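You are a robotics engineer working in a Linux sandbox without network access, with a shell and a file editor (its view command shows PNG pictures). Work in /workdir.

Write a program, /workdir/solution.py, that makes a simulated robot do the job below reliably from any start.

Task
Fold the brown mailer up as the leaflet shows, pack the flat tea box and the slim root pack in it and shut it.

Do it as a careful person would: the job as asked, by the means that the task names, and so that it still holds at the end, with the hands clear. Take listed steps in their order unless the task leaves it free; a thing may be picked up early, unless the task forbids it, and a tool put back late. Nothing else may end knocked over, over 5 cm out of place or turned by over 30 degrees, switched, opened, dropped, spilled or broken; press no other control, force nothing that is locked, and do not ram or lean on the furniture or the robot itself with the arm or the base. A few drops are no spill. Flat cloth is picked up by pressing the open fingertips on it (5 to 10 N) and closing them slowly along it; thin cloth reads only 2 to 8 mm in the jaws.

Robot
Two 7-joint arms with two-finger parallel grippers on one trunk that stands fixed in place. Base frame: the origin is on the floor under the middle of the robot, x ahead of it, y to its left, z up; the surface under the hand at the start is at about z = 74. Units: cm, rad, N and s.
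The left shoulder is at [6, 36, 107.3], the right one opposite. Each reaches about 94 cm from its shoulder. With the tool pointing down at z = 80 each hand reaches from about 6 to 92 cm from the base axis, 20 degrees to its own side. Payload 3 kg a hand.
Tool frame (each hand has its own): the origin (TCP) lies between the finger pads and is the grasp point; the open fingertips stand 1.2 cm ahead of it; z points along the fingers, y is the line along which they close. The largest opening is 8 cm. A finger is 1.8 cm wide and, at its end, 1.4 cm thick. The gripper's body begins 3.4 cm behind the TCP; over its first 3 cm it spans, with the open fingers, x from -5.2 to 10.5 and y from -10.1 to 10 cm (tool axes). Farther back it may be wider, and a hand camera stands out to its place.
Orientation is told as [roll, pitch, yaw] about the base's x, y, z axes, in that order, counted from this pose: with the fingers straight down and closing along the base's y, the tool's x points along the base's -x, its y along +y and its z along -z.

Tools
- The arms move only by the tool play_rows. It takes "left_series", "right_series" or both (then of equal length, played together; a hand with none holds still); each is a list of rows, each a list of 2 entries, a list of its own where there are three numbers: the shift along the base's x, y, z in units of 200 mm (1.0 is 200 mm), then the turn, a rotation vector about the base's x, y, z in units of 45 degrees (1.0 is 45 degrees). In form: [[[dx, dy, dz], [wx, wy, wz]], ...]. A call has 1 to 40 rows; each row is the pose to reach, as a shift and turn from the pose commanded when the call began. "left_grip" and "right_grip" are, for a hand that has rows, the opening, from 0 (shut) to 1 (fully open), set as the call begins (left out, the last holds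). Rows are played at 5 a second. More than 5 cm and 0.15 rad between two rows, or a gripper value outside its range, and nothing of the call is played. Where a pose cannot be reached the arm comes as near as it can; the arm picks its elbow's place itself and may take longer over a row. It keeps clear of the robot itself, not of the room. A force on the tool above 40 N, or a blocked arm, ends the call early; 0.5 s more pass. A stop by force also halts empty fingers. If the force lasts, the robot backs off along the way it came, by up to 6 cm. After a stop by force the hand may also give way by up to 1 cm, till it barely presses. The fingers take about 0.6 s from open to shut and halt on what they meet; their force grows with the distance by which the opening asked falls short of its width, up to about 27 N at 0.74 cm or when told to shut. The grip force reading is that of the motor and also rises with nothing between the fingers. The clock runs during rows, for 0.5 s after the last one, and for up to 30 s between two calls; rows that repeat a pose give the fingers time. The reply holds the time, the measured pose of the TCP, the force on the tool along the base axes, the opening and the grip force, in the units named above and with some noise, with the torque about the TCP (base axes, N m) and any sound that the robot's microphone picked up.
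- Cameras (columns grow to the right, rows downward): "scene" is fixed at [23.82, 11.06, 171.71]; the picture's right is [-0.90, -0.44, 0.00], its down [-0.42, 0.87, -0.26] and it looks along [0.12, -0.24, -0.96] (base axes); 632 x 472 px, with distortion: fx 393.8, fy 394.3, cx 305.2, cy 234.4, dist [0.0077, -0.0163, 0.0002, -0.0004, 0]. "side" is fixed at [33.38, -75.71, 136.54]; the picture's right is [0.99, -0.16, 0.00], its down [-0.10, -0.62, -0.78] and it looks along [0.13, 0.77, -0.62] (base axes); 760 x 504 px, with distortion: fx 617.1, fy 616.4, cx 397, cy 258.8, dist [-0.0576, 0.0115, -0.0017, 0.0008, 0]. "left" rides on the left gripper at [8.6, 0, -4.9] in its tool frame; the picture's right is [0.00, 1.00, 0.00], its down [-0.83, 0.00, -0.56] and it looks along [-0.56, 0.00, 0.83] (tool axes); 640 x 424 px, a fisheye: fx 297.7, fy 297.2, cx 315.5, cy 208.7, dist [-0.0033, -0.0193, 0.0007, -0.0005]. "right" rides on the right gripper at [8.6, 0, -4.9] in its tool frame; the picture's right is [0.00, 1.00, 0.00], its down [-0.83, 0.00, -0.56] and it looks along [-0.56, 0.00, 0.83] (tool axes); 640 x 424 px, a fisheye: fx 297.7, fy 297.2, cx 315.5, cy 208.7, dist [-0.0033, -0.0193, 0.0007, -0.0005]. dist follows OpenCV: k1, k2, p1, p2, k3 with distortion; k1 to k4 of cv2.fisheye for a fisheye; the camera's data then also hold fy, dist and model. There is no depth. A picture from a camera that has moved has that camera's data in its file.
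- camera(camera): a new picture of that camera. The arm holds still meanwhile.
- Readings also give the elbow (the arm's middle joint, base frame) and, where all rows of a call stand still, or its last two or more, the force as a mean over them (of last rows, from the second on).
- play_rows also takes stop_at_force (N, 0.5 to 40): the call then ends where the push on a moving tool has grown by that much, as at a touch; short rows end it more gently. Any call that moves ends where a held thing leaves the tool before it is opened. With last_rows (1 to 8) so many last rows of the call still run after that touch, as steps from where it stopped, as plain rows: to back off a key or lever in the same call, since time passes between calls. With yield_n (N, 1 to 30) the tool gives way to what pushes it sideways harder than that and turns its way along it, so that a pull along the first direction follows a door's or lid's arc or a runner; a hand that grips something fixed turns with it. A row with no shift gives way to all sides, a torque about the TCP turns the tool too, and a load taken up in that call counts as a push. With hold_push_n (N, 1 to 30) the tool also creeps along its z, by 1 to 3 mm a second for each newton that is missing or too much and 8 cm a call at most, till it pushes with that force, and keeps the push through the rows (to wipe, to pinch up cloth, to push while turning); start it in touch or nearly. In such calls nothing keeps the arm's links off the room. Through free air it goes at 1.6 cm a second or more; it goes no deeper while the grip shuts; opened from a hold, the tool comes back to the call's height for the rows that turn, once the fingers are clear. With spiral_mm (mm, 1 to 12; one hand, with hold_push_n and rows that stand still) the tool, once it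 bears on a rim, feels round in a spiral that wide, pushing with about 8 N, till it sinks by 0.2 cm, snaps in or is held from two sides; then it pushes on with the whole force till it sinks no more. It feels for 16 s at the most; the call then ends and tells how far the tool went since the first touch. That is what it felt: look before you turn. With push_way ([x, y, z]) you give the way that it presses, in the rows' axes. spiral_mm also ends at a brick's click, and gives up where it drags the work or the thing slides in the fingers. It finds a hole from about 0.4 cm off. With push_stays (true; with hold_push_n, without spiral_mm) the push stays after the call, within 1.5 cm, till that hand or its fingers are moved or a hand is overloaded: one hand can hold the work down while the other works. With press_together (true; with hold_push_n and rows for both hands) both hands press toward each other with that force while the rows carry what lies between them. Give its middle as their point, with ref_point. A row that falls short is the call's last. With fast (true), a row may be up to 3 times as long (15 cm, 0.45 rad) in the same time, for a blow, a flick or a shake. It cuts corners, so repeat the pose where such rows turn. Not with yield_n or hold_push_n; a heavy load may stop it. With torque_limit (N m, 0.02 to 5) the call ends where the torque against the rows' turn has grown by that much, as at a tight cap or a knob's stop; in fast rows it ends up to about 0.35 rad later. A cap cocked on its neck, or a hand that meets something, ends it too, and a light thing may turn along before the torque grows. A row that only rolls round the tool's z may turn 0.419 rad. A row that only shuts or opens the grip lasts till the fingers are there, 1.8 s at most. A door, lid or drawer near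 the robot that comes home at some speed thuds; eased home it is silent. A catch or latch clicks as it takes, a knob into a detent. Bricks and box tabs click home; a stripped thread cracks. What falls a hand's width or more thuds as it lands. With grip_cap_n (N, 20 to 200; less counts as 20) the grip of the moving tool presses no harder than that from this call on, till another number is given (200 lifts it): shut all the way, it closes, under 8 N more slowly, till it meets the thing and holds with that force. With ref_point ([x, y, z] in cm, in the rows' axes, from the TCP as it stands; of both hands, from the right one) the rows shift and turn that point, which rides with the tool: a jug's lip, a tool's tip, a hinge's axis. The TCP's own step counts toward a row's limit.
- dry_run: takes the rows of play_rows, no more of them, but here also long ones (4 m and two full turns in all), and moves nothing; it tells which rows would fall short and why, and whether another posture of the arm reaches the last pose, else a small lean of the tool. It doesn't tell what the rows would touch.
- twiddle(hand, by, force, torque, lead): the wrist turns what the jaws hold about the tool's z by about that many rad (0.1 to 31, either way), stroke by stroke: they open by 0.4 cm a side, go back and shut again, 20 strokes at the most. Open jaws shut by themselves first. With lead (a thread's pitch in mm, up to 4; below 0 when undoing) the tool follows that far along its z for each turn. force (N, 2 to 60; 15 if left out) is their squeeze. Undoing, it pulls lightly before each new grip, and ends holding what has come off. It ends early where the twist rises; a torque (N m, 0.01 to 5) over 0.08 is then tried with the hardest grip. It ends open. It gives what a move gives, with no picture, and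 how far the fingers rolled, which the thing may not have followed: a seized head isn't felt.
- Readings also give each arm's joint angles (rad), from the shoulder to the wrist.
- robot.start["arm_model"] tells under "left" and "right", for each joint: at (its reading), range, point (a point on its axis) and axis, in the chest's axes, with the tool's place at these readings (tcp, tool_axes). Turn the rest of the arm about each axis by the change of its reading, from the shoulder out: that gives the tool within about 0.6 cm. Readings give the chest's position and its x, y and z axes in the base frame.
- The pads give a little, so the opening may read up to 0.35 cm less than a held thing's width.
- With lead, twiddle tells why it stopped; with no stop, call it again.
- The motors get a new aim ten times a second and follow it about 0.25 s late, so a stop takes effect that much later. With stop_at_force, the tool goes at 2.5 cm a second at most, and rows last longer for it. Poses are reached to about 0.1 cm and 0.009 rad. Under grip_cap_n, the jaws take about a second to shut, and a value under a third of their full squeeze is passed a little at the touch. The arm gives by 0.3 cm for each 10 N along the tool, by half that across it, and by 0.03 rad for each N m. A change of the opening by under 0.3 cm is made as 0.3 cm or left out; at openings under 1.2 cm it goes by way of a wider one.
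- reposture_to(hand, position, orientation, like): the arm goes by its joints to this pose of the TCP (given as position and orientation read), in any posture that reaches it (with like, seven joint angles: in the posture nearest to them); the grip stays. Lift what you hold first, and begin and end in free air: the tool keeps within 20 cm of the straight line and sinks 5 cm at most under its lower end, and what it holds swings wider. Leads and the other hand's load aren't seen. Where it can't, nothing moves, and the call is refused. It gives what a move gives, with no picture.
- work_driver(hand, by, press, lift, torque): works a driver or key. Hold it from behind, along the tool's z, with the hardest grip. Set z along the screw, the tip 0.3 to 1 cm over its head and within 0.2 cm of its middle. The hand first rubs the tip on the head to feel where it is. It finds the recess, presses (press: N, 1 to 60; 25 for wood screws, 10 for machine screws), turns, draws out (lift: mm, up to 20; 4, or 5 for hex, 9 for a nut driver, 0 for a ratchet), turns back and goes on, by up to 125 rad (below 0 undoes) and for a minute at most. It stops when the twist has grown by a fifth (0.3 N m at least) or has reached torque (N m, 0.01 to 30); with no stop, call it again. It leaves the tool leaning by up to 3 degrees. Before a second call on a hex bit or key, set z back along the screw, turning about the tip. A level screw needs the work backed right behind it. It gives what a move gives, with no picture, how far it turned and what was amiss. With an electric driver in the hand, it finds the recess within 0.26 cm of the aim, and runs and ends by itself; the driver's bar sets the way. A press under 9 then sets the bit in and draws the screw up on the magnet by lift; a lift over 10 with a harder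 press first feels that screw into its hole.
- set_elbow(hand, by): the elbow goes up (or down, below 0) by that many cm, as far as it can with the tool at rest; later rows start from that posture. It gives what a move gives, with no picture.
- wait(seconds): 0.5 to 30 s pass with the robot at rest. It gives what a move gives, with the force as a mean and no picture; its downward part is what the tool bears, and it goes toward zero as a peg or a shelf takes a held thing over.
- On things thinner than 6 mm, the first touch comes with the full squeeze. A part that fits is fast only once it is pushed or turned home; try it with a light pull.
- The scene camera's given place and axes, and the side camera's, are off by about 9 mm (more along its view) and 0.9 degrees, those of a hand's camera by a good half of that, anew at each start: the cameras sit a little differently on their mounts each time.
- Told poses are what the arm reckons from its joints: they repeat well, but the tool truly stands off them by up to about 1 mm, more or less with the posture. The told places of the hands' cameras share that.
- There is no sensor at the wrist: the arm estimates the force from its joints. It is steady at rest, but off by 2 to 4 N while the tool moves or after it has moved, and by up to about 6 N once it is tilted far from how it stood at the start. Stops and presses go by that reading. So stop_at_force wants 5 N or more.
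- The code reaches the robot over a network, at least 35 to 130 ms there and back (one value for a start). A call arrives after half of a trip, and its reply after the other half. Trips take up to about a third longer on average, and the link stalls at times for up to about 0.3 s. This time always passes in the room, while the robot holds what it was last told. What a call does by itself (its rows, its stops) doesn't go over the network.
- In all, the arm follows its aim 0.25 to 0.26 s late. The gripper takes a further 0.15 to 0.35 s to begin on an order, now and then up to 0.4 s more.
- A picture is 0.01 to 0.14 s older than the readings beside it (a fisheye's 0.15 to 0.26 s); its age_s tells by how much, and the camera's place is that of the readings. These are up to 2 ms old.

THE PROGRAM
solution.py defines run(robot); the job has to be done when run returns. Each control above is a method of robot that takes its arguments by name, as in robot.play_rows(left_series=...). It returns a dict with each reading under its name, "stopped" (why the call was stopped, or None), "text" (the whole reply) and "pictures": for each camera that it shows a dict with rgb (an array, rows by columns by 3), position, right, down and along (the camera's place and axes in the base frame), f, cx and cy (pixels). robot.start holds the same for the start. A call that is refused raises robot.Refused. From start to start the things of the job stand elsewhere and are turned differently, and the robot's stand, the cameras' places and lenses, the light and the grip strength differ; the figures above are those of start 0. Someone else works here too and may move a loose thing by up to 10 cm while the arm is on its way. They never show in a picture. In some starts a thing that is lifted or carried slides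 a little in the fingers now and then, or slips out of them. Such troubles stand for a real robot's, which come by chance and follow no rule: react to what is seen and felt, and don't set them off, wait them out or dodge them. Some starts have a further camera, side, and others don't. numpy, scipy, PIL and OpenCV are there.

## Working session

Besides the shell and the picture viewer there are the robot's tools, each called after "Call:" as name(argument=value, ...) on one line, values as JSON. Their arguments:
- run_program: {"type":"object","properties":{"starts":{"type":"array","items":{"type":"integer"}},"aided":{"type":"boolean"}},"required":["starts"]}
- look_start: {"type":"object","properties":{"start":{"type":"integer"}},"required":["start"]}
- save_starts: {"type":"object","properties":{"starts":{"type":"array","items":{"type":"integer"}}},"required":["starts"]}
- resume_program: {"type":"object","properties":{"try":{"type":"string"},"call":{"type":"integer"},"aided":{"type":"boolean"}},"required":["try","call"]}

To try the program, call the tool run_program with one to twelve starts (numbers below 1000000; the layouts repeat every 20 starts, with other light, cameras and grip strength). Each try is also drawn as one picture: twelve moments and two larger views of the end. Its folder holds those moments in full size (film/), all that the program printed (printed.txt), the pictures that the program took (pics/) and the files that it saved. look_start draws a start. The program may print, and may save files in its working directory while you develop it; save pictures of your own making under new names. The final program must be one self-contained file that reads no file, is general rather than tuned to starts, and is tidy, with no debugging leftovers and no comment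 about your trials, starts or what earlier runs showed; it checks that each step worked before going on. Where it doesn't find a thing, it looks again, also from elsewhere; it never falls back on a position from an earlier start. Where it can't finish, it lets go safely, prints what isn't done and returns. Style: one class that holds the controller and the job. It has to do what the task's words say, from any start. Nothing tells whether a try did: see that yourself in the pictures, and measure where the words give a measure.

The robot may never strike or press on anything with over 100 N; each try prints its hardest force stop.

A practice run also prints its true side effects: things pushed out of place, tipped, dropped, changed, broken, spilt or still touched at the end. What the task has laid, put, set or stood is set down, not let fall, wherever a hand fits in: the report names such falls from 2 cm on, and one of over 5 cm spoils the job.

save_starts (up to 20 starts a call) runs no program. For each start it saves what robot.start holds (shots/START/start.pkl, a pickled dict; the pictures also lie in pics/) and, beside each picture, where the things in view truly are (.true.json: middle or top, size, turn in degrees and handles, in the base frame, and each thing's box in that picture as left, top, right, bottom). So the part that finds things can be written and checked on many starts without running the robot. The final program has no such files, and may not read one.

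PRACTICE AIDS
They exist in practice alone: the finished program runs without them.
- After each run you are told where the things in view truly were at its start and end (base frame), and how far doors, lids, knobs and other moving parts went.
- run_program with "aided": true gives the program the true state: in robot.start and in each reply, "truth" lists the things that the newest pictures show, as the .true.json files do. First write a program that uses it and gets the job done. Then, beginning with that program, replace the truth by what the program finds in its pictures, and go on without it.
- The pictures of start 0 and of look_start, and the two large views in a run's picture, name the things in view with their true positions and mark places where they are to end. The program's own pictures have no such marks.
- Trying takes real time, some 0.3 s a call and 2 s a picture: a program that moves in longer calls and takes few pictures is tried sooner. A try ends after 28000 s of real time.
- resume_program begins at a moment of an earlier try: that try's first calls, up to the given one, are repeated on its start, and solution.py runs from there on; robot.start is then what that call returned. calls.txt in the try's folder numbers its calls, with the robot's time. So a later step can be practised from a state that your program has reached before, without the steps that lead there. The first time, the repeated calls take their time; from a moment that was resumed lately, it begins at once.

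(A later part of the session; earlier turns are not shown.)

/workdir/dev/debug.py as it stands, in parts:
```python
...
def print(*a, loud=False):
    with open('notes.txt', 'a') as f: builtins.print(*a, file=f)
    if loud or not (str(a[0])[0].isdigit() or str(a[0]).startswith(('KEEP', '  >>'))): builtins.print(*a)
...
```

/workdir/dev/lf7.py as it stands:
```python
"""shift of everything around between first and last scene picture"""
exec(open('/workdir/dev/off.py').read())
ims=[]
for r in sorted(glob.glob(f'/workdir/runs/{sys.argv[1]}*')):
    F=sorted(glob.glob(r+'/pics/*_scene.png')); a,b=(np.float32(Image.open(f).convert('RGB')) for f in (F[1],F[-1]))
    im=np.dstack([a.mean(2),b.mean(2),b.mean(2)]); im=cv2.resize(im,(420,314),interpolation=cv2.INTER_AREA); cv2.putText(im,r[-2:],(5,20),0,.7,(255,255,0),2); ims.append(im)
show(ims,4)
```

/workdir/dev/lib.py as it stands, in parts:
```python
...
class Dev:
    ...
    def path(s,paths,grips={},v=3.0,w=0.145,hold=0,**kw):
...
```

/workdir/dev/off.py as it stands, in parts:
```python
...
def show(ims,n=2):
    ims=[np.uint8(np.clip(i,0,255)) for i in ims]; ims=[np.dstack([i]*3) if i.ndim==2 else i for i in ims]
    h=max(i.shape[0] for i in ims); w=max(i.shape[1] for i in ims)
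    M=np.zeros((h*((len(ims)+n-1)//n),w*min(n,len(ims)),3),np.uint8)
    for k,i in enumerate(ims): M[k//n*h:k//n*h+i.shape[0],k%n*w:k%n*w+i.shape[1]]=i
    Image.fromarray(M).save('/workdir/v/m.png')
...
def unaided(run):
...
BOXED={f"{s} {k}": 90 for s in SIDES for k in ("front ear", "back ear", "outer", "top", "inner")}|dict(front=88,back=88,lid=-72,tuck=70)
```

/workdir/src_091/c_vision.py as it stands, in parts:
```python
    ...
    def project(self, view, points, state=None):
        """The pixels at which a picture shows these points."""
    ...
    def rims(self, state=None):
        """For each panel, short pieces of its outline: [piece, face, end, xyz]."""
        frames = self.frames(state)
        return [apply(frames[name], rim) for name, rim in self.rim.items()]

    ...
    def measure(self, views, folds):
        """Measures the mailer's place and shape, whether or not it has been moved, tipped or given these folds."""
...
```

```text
truly, at the start (base frame, cm): brown mailer middle [42.0, 3.2, 74.1], turned -107.0 degrees; flat tea box middle [43.3, -25.8, 74.8], turned 24.0 degrees; brown mailer inside top [42.4, 3.1, 74.3], turned -107.0 degrees; slim root pack middle [32.5, 27.4, 74.8], turned 57.0 degrees; leaflet middle [77.4, -11.3, 87.3], turned -89.0 degrees; brown mailer right lid wing middle [53.5, -9.6, 74.1], turned to 0.0 degrees (shut 90.0, open 0.0); brown mailer right back ear middle [46.2, -8.0, 74.1], turned to 0.0 degrees (shut 90.0, open 0.0); brown mailer tuck flap middle [62.8, -3.3, 74.1], turned to -0.0 degrees (shut 90.0, open 0.0); brown mailer lid middle [56.2, -1.2, 74.1], turned to -0.0 degrees (shut 90.0, open 0.0); brown mailer back wall middle [49.2, 1.0, 74.1], turned to -0.0 degrees (shut 90.0, open 0.0); brown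 mailer left inner wall middle [47.1, 19.4, 74.1], turned to -0.0 degrees (shut 90.0, open 0.0); brown mailer right wall top middle [37.9, -10.0, 74.1], turned to -0.0 degrees (shut 90.0, open 0.0); brown mailer right inner wall middle [36.9, -13.0, 74.1], turned to -0.0 degrees (shut 90.0, open 0.0); brown mailer right outer wall middle [38.8, -7.0, 74.1], turned to -0.0 degrees (shut 90.0, open 0.0); brown mailer left wall top middle [46.2, 16.5, 74.1], turned to -0.0 degrees (shut 90.0, open 0.0); muslin middle [48.7, -40.4, 75.8], its own corners [[57.9, -41.8, 74.5], [53.9, -35.1, 74.1], [40.8, -33.8, 74.1], [45.4, -50.1, 74.1]], 23% lying open
truly, at the end (base frame, cm): brown mailer middle [44.4, 0.9, 74.1], turned -90.0 degrees; flat tea box middle [44.4, 0.9, 75.1], turned 90.0 degrees; brown mailer inside top [44.8, 0.9, 74.3], turned -90.0 degrees; slim root pack middle [45.0, 1.1, 76.8], turned 86.0 degrees; muslin middle [48.7, -40.4, 75.8], its own corners [[57.9, -41.8, 74.5], [53.9, -35.1, 74.1], [40.8, -33.8, 74.1], [45.4, -50.1, 74.1]], 23% lying open; folded yellow t-shirt middle [44.6, 59.3, 76.9], turned -89.0 degrees; folded yellow t-shirt middle [46.3, 59.8, 74.9], turned -92.0 degrees; steel platter middle [52.4, -61.4, 75.2], turned -91.0 degrees; basket middle [34.9, -61.2, 76.5], turned -91.0 degrees; brown mailer left wall top middle [44.4, 8.4, 79.9], turned to 90.3 degrees (shut 90.0, open 0.0); brown mailer left outer wall middle [44.4, 8.8, 77.0], turned to 89.5 degrees (shut 90.0, open 0.0); brown mailer right wall top middle [44.3, -6.6, 79.8], turned to 90.7 degrees (shut 90.0, open 0.0); brown mailer left back ear middle [47.0, 8.4, 76.8], turned to 89.4 degrees (shut 90.0, open 0.0); brown mailer left inner wall middle [44.4,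 8.1, 77.1], turned to 89.0 degrees (shut 90.0, open 0.0); brown mailer left front ear middle [41.7, 8.4, 76.9], turned to 89.4 degrees (shut 90.0, open 0.0); brown mailer left lid wing middle [44.5, 7.5, 77.6], turned to 93.1 degrees (shut 90.0, open 0.0)
truly, parts that move: brown mailer right lid wing turns from 90 (shut) to 0 (open) degrees: 0 at the start, -0.6 to 160.7 on the way, 92.9 at the end; brown mailer right back ear turns from 90 (shut) to 0 (open) degrees: 0 at the start, -13.4 to 155.8 on the way, 89.4 at the end; brown mailer tuck flap turns from 90 (shut) to 0 (open) degrees: -0 at the start, -0 to 127.7 on the way, 88 at the end; brown mailer lid turns from 90 (shut) to 0 (open) degrees: -0 at the start, -124.6 to 91.5 on the way, 91.5 at the end; brown mailer back wall turns from 90 (shut) to 0 (open) degrees: -0 at the start, -7 to 141.2 on the way, 91.2 at the end; brown mailer left inner wall turns from 90 (shut) to 0 (open) degrees: -0 at the start, -0 to 110.6 on the way, 89 at the end; brown mailer right wall top turns from 90 (shut) to 0 (open) degrees: -0 at the start, -3.2 to 99.1 on the way, 90.7 at the end; brown mailer right inner wall turns from 90 (shut) to 0 (open) degrees: -0 at the start, -0 to 110.1 on the way, 88.6 at the end
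pack the tea box: it has slipped out of the fingers
The mailer is folded, packed and shut.

start 79: the program ran to its end; ended at 769 s after 352 calls; force stops 0; side effects: none; picture: runs/092_start79/film.png
truly, at the start (base frame, cm): brown mailer middle [55.5, -10.2, 74.1], turned -55.0 degrees; flat tea box middle [56.5, -32.2, 74.8], turned 123.0 degrees; brown mailer inside top [55.8, -9.9, 74.3], turned -55.0 degrees; slim root pack middle [53.4, 23.9, 74.8], turned -94.0 degrees; brown mailer left lid wing middle [62.7, 5.5, 74.1], turned to 0.0 degrees (shut 90.0, open 0.0); muslin middle [61.8, -46.2, 75.8], its own corners [[71.0, -47.9, 74.5], [67.2, -41.1, 74.1], [54.2, -39.3, 74.1], [58.2, -55.7, 74.1]], 23% lying open; brown mailer tuck flap middle [73.4, 2.2, 74.1], turned to -0.0 degrees (shut 90.0, open 0.0); brown mailer right front ear middle [54.8, -22.2, 74.1], turned to -0.0 degrees (shut 90.0, open 0.0); brown mailer left back ear middle [56.1, 1.8, 74.1], turned to 0.0 degrees (shut 90.0, open 0.0); brown mailer right inner wall middle [65.1, -24.1, 74.1], turned to -0.0 degrees (shut 90.0, open 0.0); brown mailer lid middle [67.7, -1.7, 74.1], turned to -0.0 degrees (shut 90.0, open 0.0); brown mailer right wall top middle [63.4, -21.6, 74.1], turned to -0.0 degrees (shut 90.0, open 0.0); brown mailer right outer wall middle [61.6, -19.0, 74.1], turned to -0.0 degrees (shut 90.0, open 0.0); brown mailer back wall middle [61.7, -5.9, 74.1], turned to -0.0 degrees (shut 90.0, open 0.0); brown mailer left inner wall middle [45.8, 3.8, 74.1], turned to -0.0 degrees (shut 90.0, open 0.0); brown mailer left wall top middle [47.6, 1.3, 74.1], turned to -0.0 degrees (shut 90.0, open 0.0)
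truly, at the end (base frame, cm): brown mailer middle [47.8, -3.6, 74.1], turned -94.0 degrees; flat tea box middle [48.1, -3.7, 75.1], turned 86.0 degrees; brown mailer inside top [48.2, -3.6, 74.3], turned -94.0 degrees; slim root pack middle [48.1, -3.8, 76.8], turned -93.0 degrees; muslin middle [61.8, -46.2, 75.8], its own corners [[71.0, -47.9, 74.5], [67.2, -41.1, 74.1], [54.2, -39.3, 74.1], [58.2, -55.7, 74.1]], 23% lying open; folded yellow t-shirt middle [61.5, 53.6, 76.9], turned -92.0 degrees; folded yellow t-shirt middle [63.2, 54.0, 74.9], turned -94.0 degrees; brown mailer right wall top middle [47.3, -11.1, 79.9], turned to 90.4 degrees (shut 90.0, open 0.0); basket middle [47.3, -66.4, 76.5], turned -93.0 degrees; brown mailer right outer wall middle [47.3, -11.4, 77.0], turned to 89.5 degrees (shut 90.0, open 0.0); brown mailer right back ear middle [49.9, -11.2, 76.8], turned to 89.4 degrees (shut 90.0, open 0.0); brown mailer right inner wall middle [47.3, -10.7, 77.1], turned to 88.9 degrees (shut 90.0, open 0.0); brown mailer right front ear middle [44.6, -10.9, 76.9], turned to 89.4 degrees (shut 90.0, open 0.0); brown mailer right lid wing middle [47.5, -10.2, 77.6], turned to 92.8 degrees (shut 90.0, open 0.0); steel platter middle [64.8, -67.3, 75.2], turned -93.0 degrees; brown mailer left wall top middle [48.3, 3.9, 79.8], turned to 94.8 degrees (shut 90.0, open 0.0)
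truly, parts that move: brown mailer left lid wing turns from 90 (shut) to 0 (open) degrees: 0 at the start, -1.1 to 160.5 on the way, 92.8 at the end; brown mailer tuck flap turns from 90 (shut) to 0 (open) degrees: -0 at the start, -0 to 127.4 on the way, 88 at the end; brown mailer right front ear turns from 90 (shut) to 0 (open) degrees: -0 at the start, -6.3 to 146.9 on the way, 89.4 at the end; brown mailer left back ear turns from 90 (shut) to 0 (open) degrees: 0 at the start, -9.2 to 150.4 on the way, 89.4 at the end; brown mailer right inner wall turns from 90 (shut) to 0 (open) degrees: -0 at the start, -0 to 108.2 on the way, 88.9 at the end; brown mailer lid turns from 90 (shut) to 0 (open) degrees: -0 at the start, -124 to 91.5 on the way, 91.5 at the end; brown mailer right wall top turns from 90 (shut) to 0 (open) degrees: -0 at the start, -2.9 to 98.9 on the way, 90.4 at the end; brown mailer right outer wall turns from 90 (shut) to 0 (open) degrees: -0 at the start, -0 to 90.4 on the way, 89.5 at the end
The mailer is folded, packed and shut.
```

```bash
cd /workdir && python3 dev/lf7.py 092 && cp v/m.png v/o92.png
cat > dev/endv.py <<'E'
"""close views of the shut mailer, and the last view of the flap going in"""
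exec(open('/workdir/dev/off.py').read())
ims=[]
for r in sorted(glob.glob(f'/workdir/runs/{sys.argv[1]}*')):
    p=unaided(os.path.basename(r)); p.state.update(BOXED); p.state.update({'lid':90,'tuck':90,'left wing':90,'right wing':90,'x':46,'y':0,'yaw':-90})
    vs=[p.pic(n) for n in p.nums[-3:]]
    p.measure(vs,{})
    print(r[-2:],p.F())
    row=[]
    for v in vs+[p.pic(p.nums[-4])]:
        px=p.project(v,np.concatenate(p.rims())[:,0,0]); c=(px.min(0)+px.max(0))/2; h=(px.max(0)-px.min(0)).max()/2*1.15
        M=np.array([[100/h,0,100-c[0]*100/h],[0,100/h,100-c[1]*100/h]])
        row.append(cv2.warpAffine(np.array(v['rgb']),M,(200,200),flags=cv2.INTER_CUBIC))
    im=np.hstack(row).copy(); cv2.putText(im,r[-2:],(5,20),0,.7,(255,255,0),2); ims.append(im)
show(ims,2)
E
python3 dev/endv.py 091 && cp v/m.png v/e91.png; python3 dev/endv.py 092 && cp v/m.png v/e92.png
```

```text
51 [46.4, -0.0, -88.6, 89.8, 90.2, 84.2, 86.1]
60 [47.2, -2.0, -93.6, 89.8, 89.8, 84.8, 89.5]
61 [46.4, 0.7, -82.8, 88.5, 89.9, 84.4, 89.9]
62 [46.4, -0.6, -94.4, 89.3, 90.8, 83.1, 90.8]
65 [47.8, -4.3, -93.1, 89.2, 90.1, 84.5, 90.7]
66 [44.8, 1.5, -86.9, 89.8, 90.4, 84.2, 85.0]
69 [44.5, 0.3, -96.5, 89.7, 89.7, 85.1, 87.3]
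72 [45.8, -1.0, -95.1, 89.1, 90.3, 83.5, 91.1]
74 [45.5, -12.2, -270.0, 91.0, 89.4, 85.8, 90.3]
77 [46.1, 1.4, -84.6, 88.7, 90.3, 84.1, 88.1]
64 [44.8, -8.5, 79.4, 90.7, 90.1, 86.5, 87.7]
67 [43.4, 6.2, -89.6, 89.8, 89.9, 84.5, 86.2]
68 [45.8, -0.1, -92.9, 89.9, 89.9, 84.3, 87.8]
70 [46.3, -0.2, -90.0, 89.4, 90.8, 83.5, 84.4]
73 [46.3, 3.7, -85.7, 89.9, 90.1, 84.9, 89.0]
75 [45.2, -0.4, -87.4, 90.2, 90.2, 84.4, 86.6]
76 [45.3, -1.8, -96.9, 89.8, 89.7, 85.0, 88.7]
78 [44.3, 0.9, -90.2, 89.8, 90.5, 82.9, 87.6]
79 [47.9, -3.5, -93.7, 89.2, 90.5, 84.6, 90.0]
83 [45.6, 1.1, -84.8, 88.4, 89.8, 84.7, 87.2]
```

View /workdir/v/o92.png

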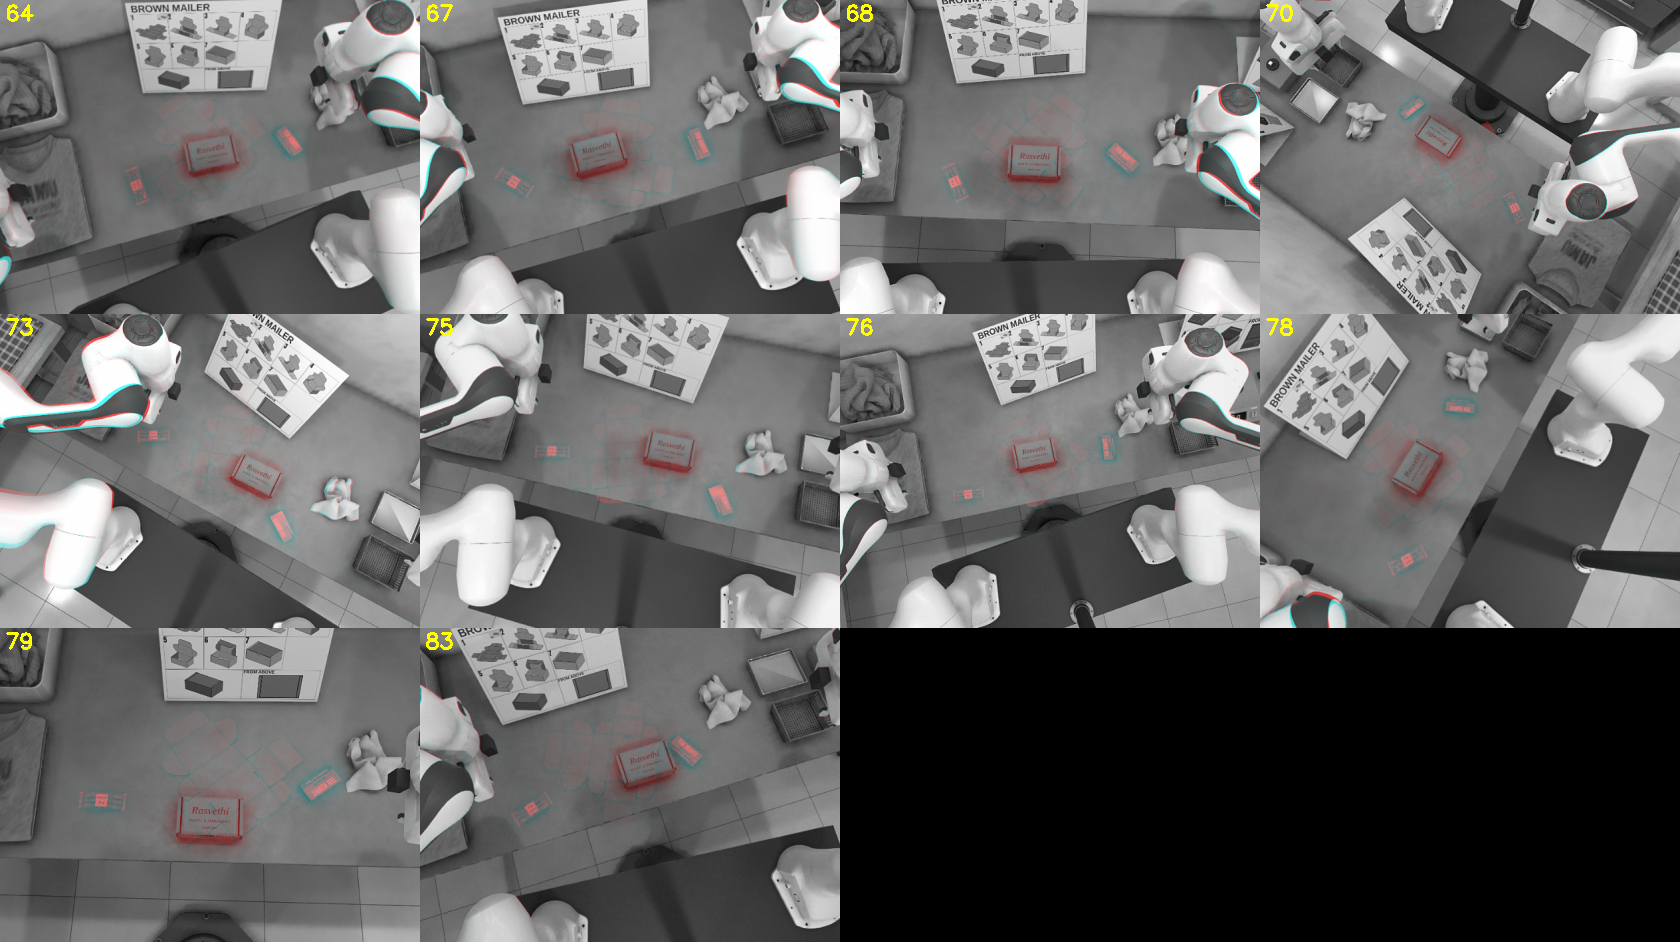

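View /workdir/v/e91.png

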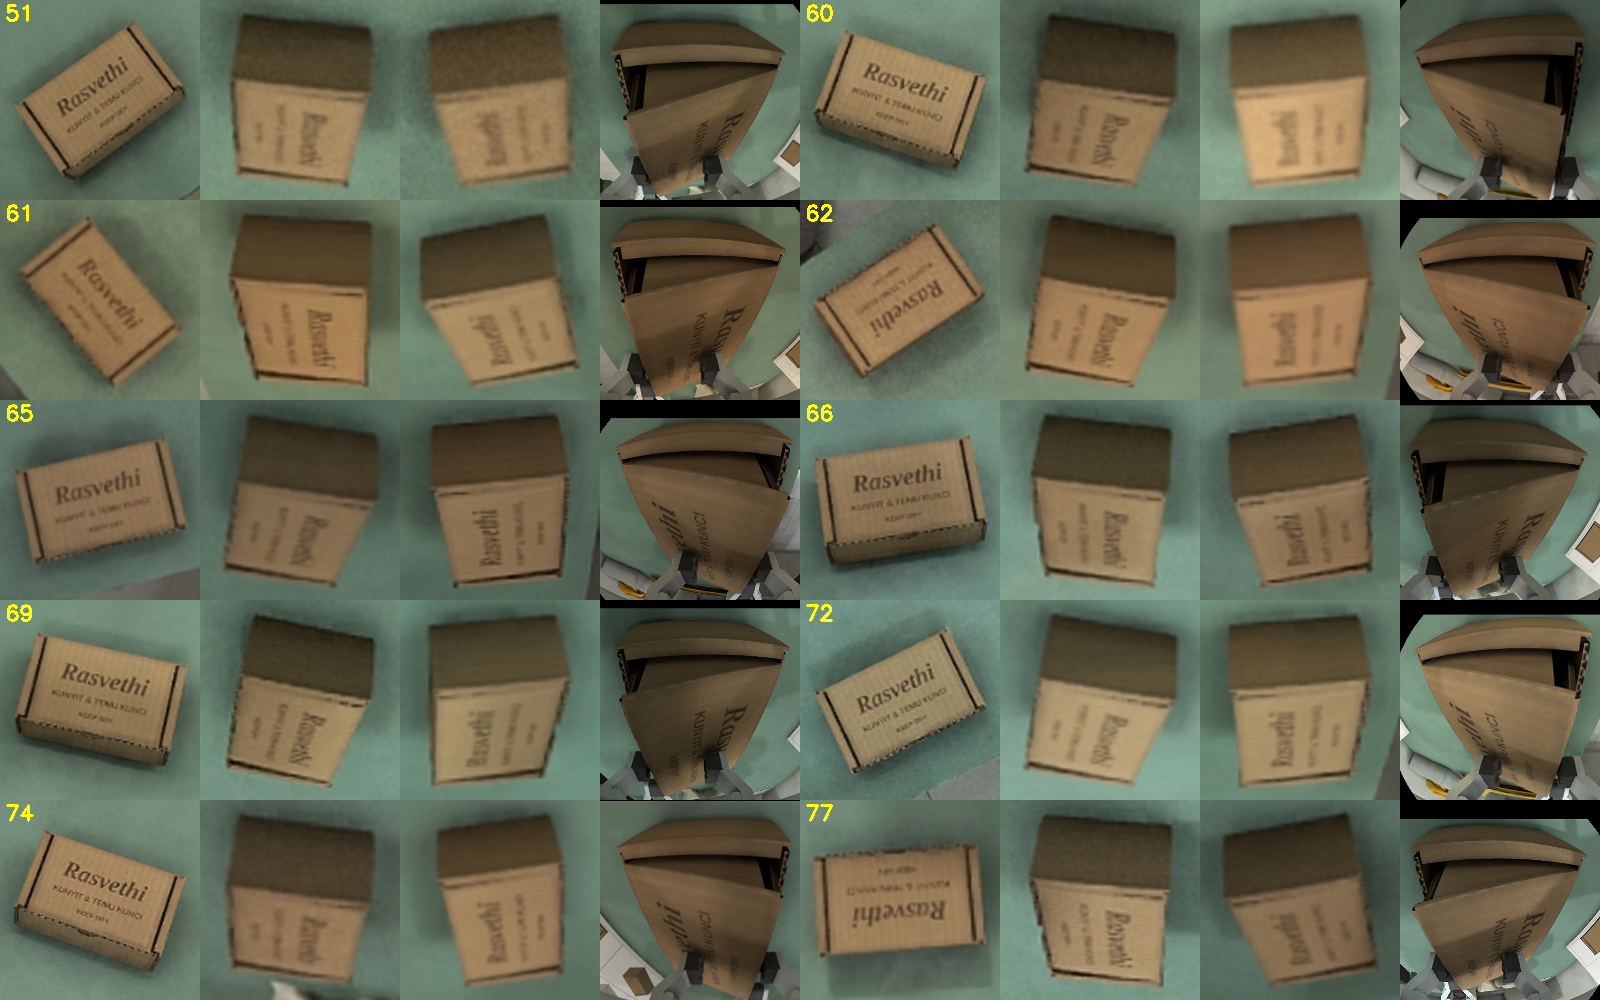

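View /workdir/v/e92.png

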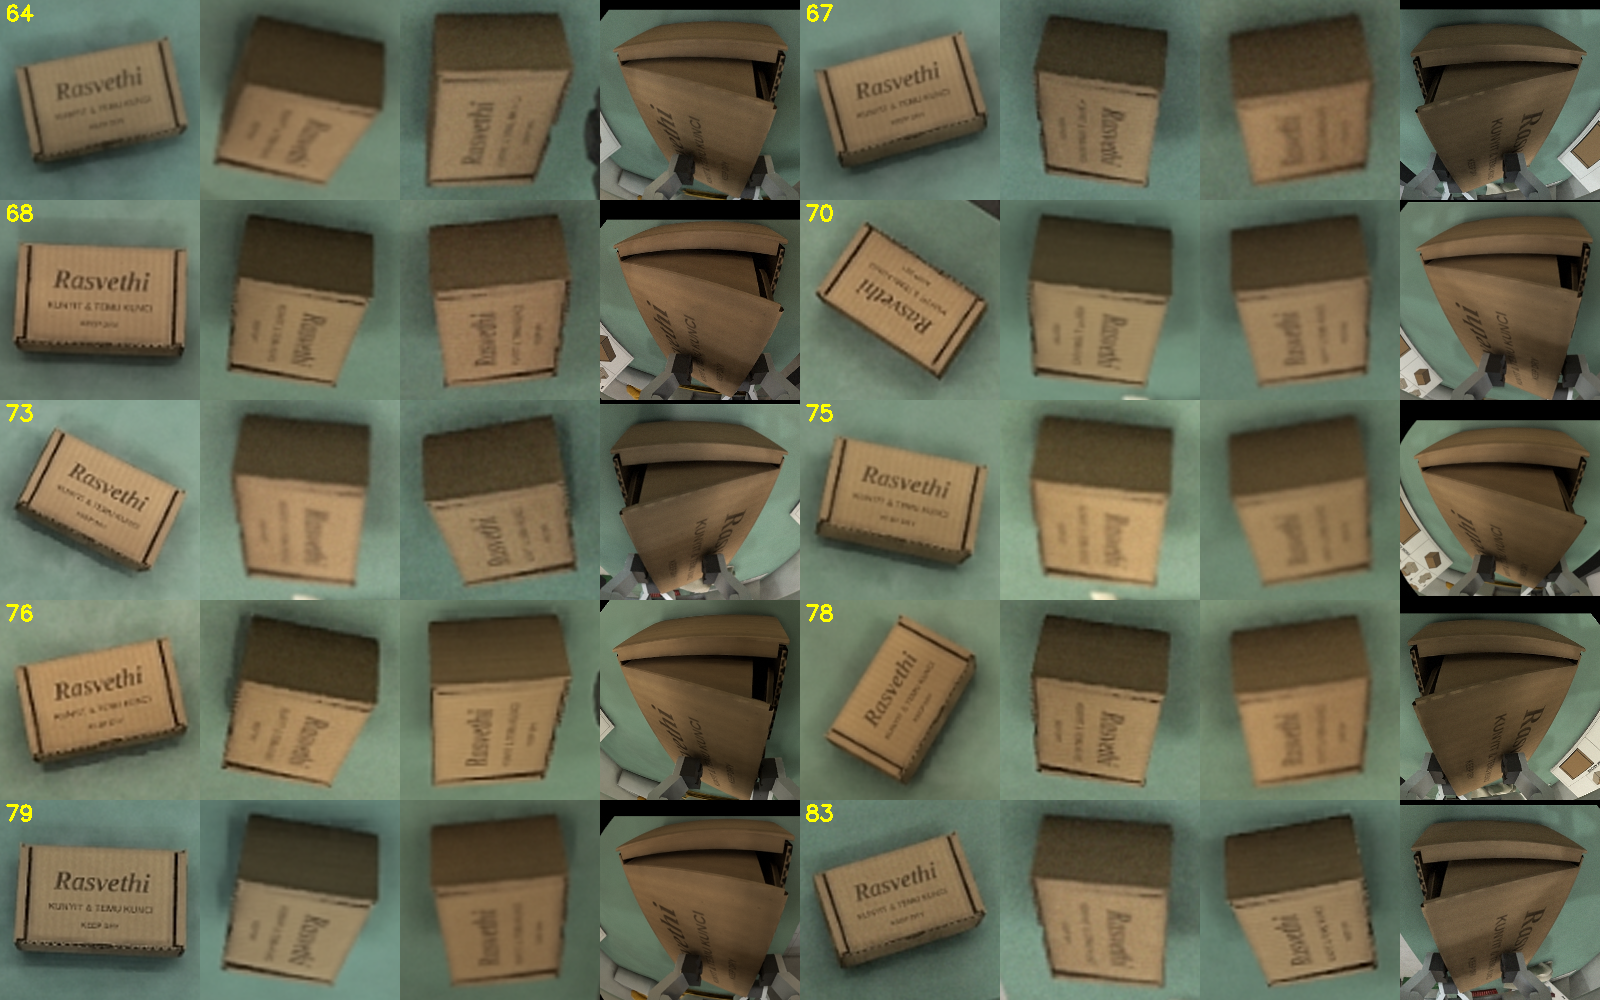

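```bash
cd /workdir && for s in 64 73 70 78 67; do echo "== $s"; awk 'NF>4' runs/092_start$s/calls.txt | cut -c1-220 | head -12; done; cmp solution.py runs/092_start79/solution.py && cmp solution.py runs/091_start72/solution.py && echo same-file; grep -n "open(\|pickle\|truth\|print(" solution.py; grep -n "#" solution.py | cut -c1-150
```

```text
== 64
== 73
== 70
== 78
== 67
same-file
1176:            print(f"{name}: {trouble}")
1214:                print("Not done:", ", ".join(name for name, *_ in (step, *steps)))
1216:        print("The mailer is folded, packed and shut.")
18:HEIGHT = 74.0  # of the table
19:TIP = 1.22  # from the TCP to the fingertips
20:AJAR = 0.15  # the opening at which the fingers are shut without squeezing
21:CELL = 0.25  # of the maps of the table
24:THICK = 1.7  # of either of the goods
25:PLACE = {"x": 3, "y": 3, "yaw": 8}  # how far the mailer's place is doubted when it is measured
27:ELBOW_OUT = [-1.84, 1.16, 1.92, 2.5, -1.05, 1.44, -0.7]  # the posture that keeps the arms apart
28:CARD_TINT = np.array([0.35, -0.15], np.float32)  # log(R/G), log(B/G) of the card against the table
103:    # ---------------------------------------------------------------- moving
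261:    # ---------------------------------------------------------------- seeing
533:        found, redness = [], self.faces[name][..., 0]  # which glare changes least
542:    # ---------------------------------------------------------------- the flat blank
746:    # ---------------------------------------------------------------- the side walls
857:                bear(0, 2, lean=12)  # lifts the inner layer, whose tab drags on the floor
904:    # ---------------------------------------------------------------- packing and shutting
988:        self.faces[name] = np.where(closer[..., 1:] < face[..., 1:] - 0.3, closer, face)  # glare is bluer than print
1040:            self.make_room(self.box @ shift(y=9))  # the open lid may hide it
1153:    # ---------------------------------------------------------------- the job
```

View /workdir/runs/092_start70/film.png

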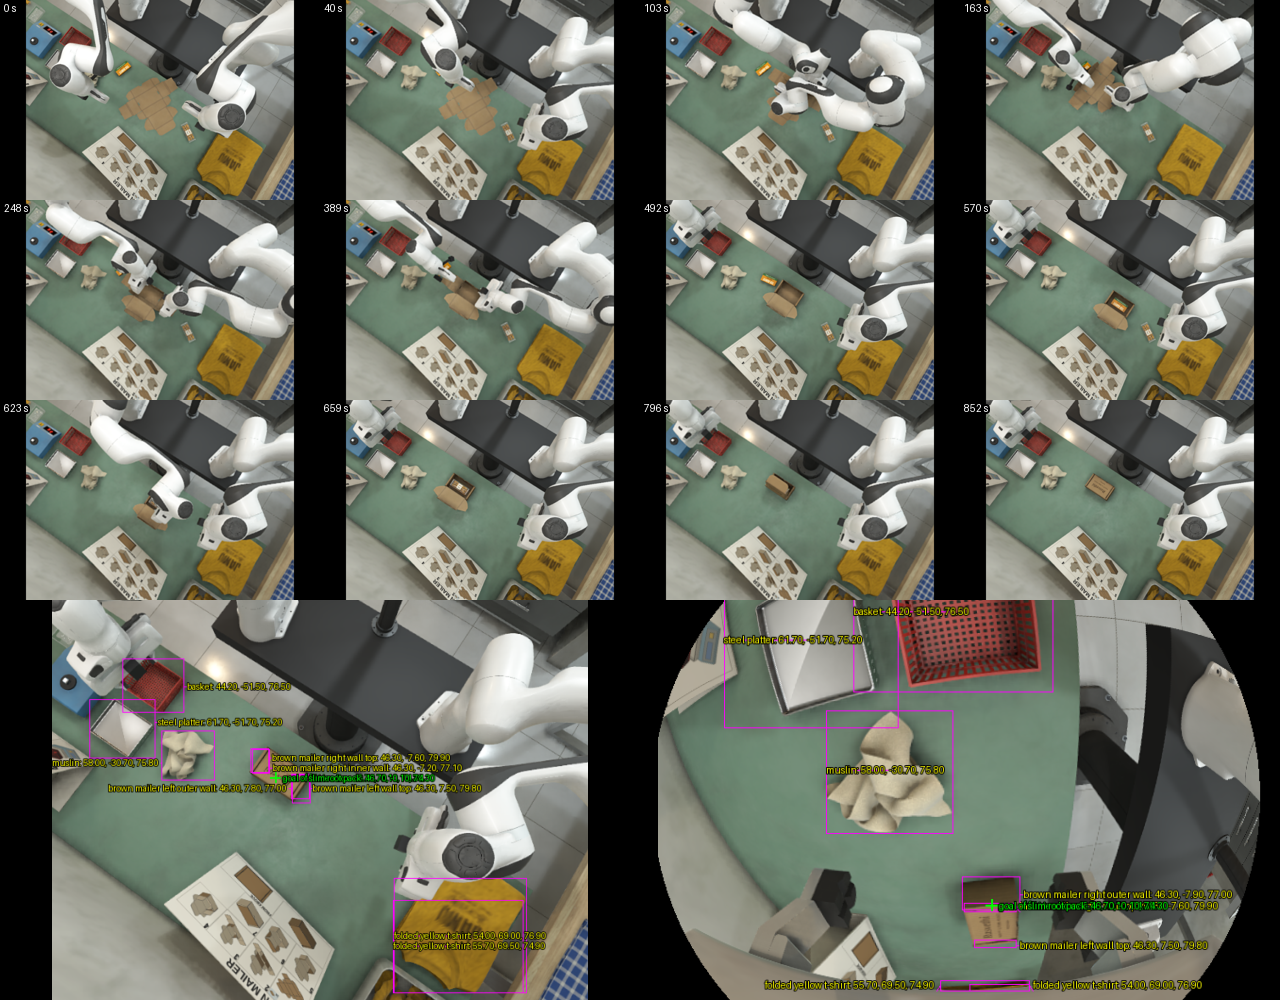

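View /workdir/runs/092_start67/film.png

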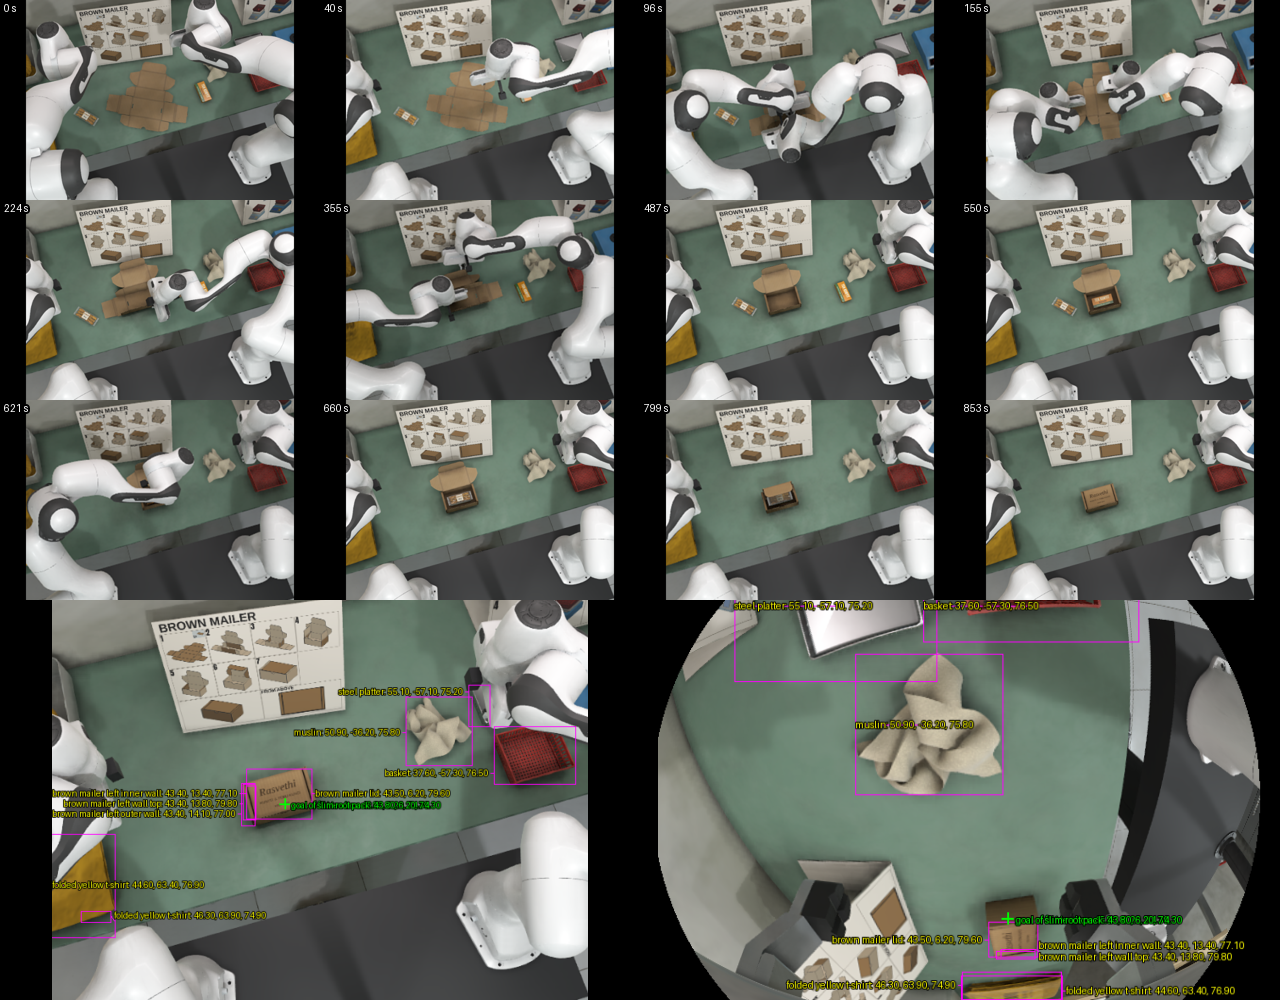

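```bash
cd /workdir && cat > dev/s78.py <<'E'
exec(open('/workdir/dev/off.py').read())
r='092_start78'; p=unaided(r)
T={int(c[0]):float(c[1]) for c in map(str.split,open(f'/workdir/runs/{r}/calls.txt'))}
ims=[]
for n in p.cams:
    if 420<T[n]<560:
        v=p.c(n)
        if v['camera']=='scene':
            im=cv2.resize(np.array(v['rgb']),(420,314),interpolation=cv2.INTER_AREA); cv2.putText(im,f'{n} {T[n]:.0f}s',(5,20),0,.7,(255,0,0),2); ims.append(im)
show(ims[:12],4)
E
python3 dev/s78.py; cmp solution.py solution_091.py && echo final-in-place
```

```text
final-in-place
```

View /workdir/v/m.png

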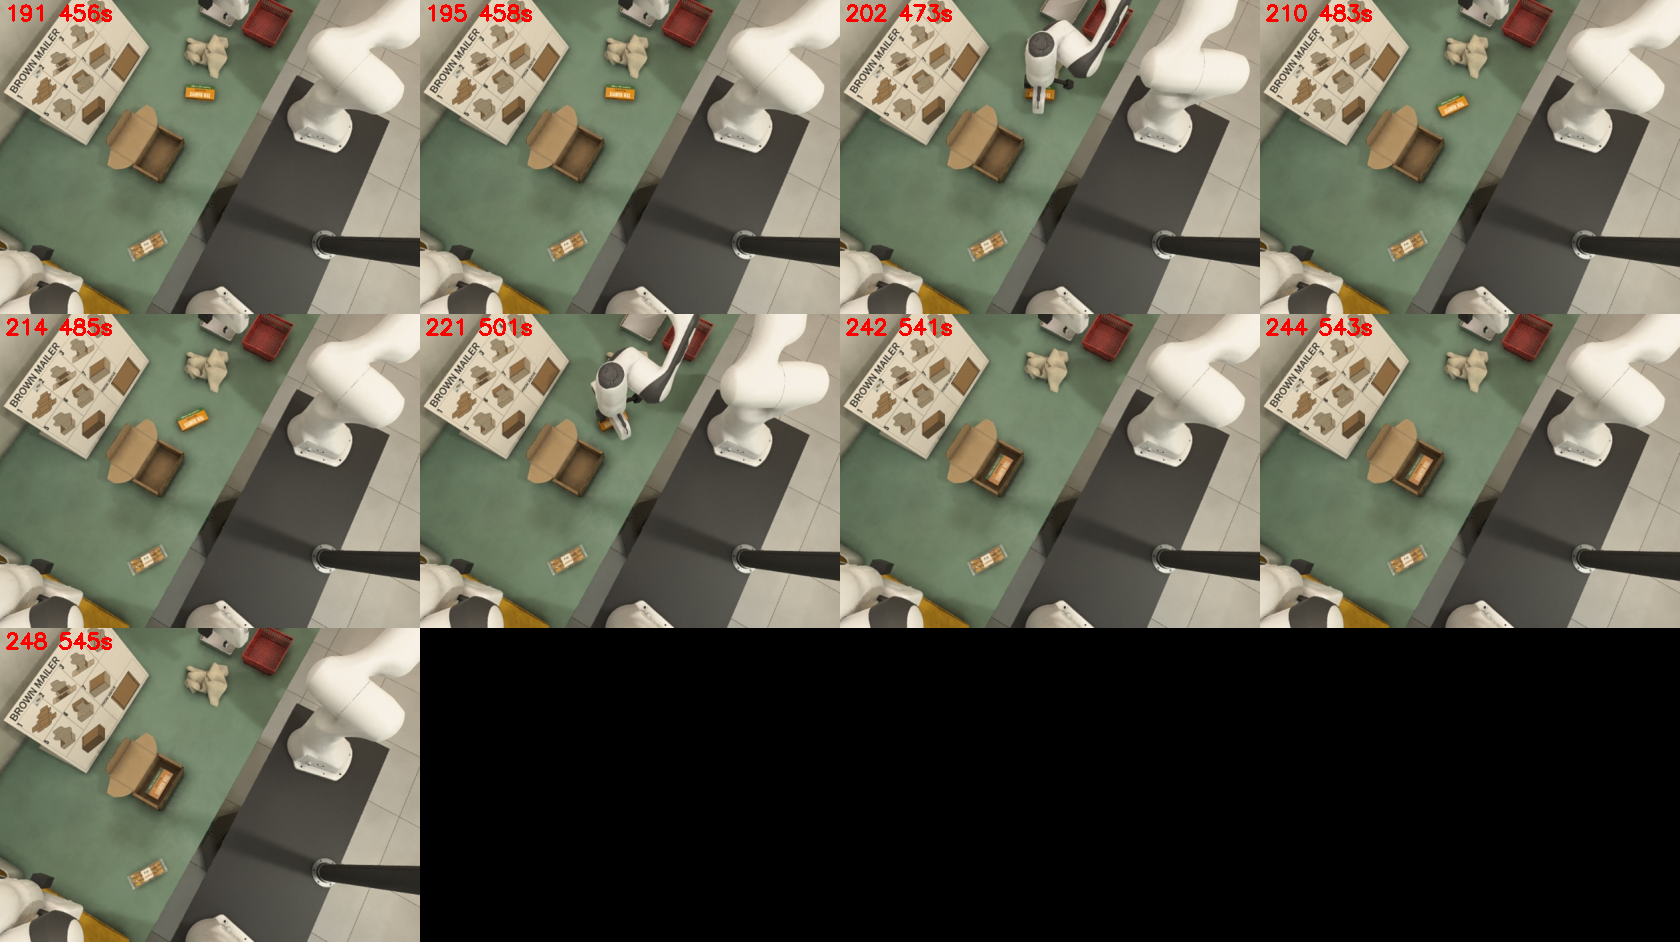

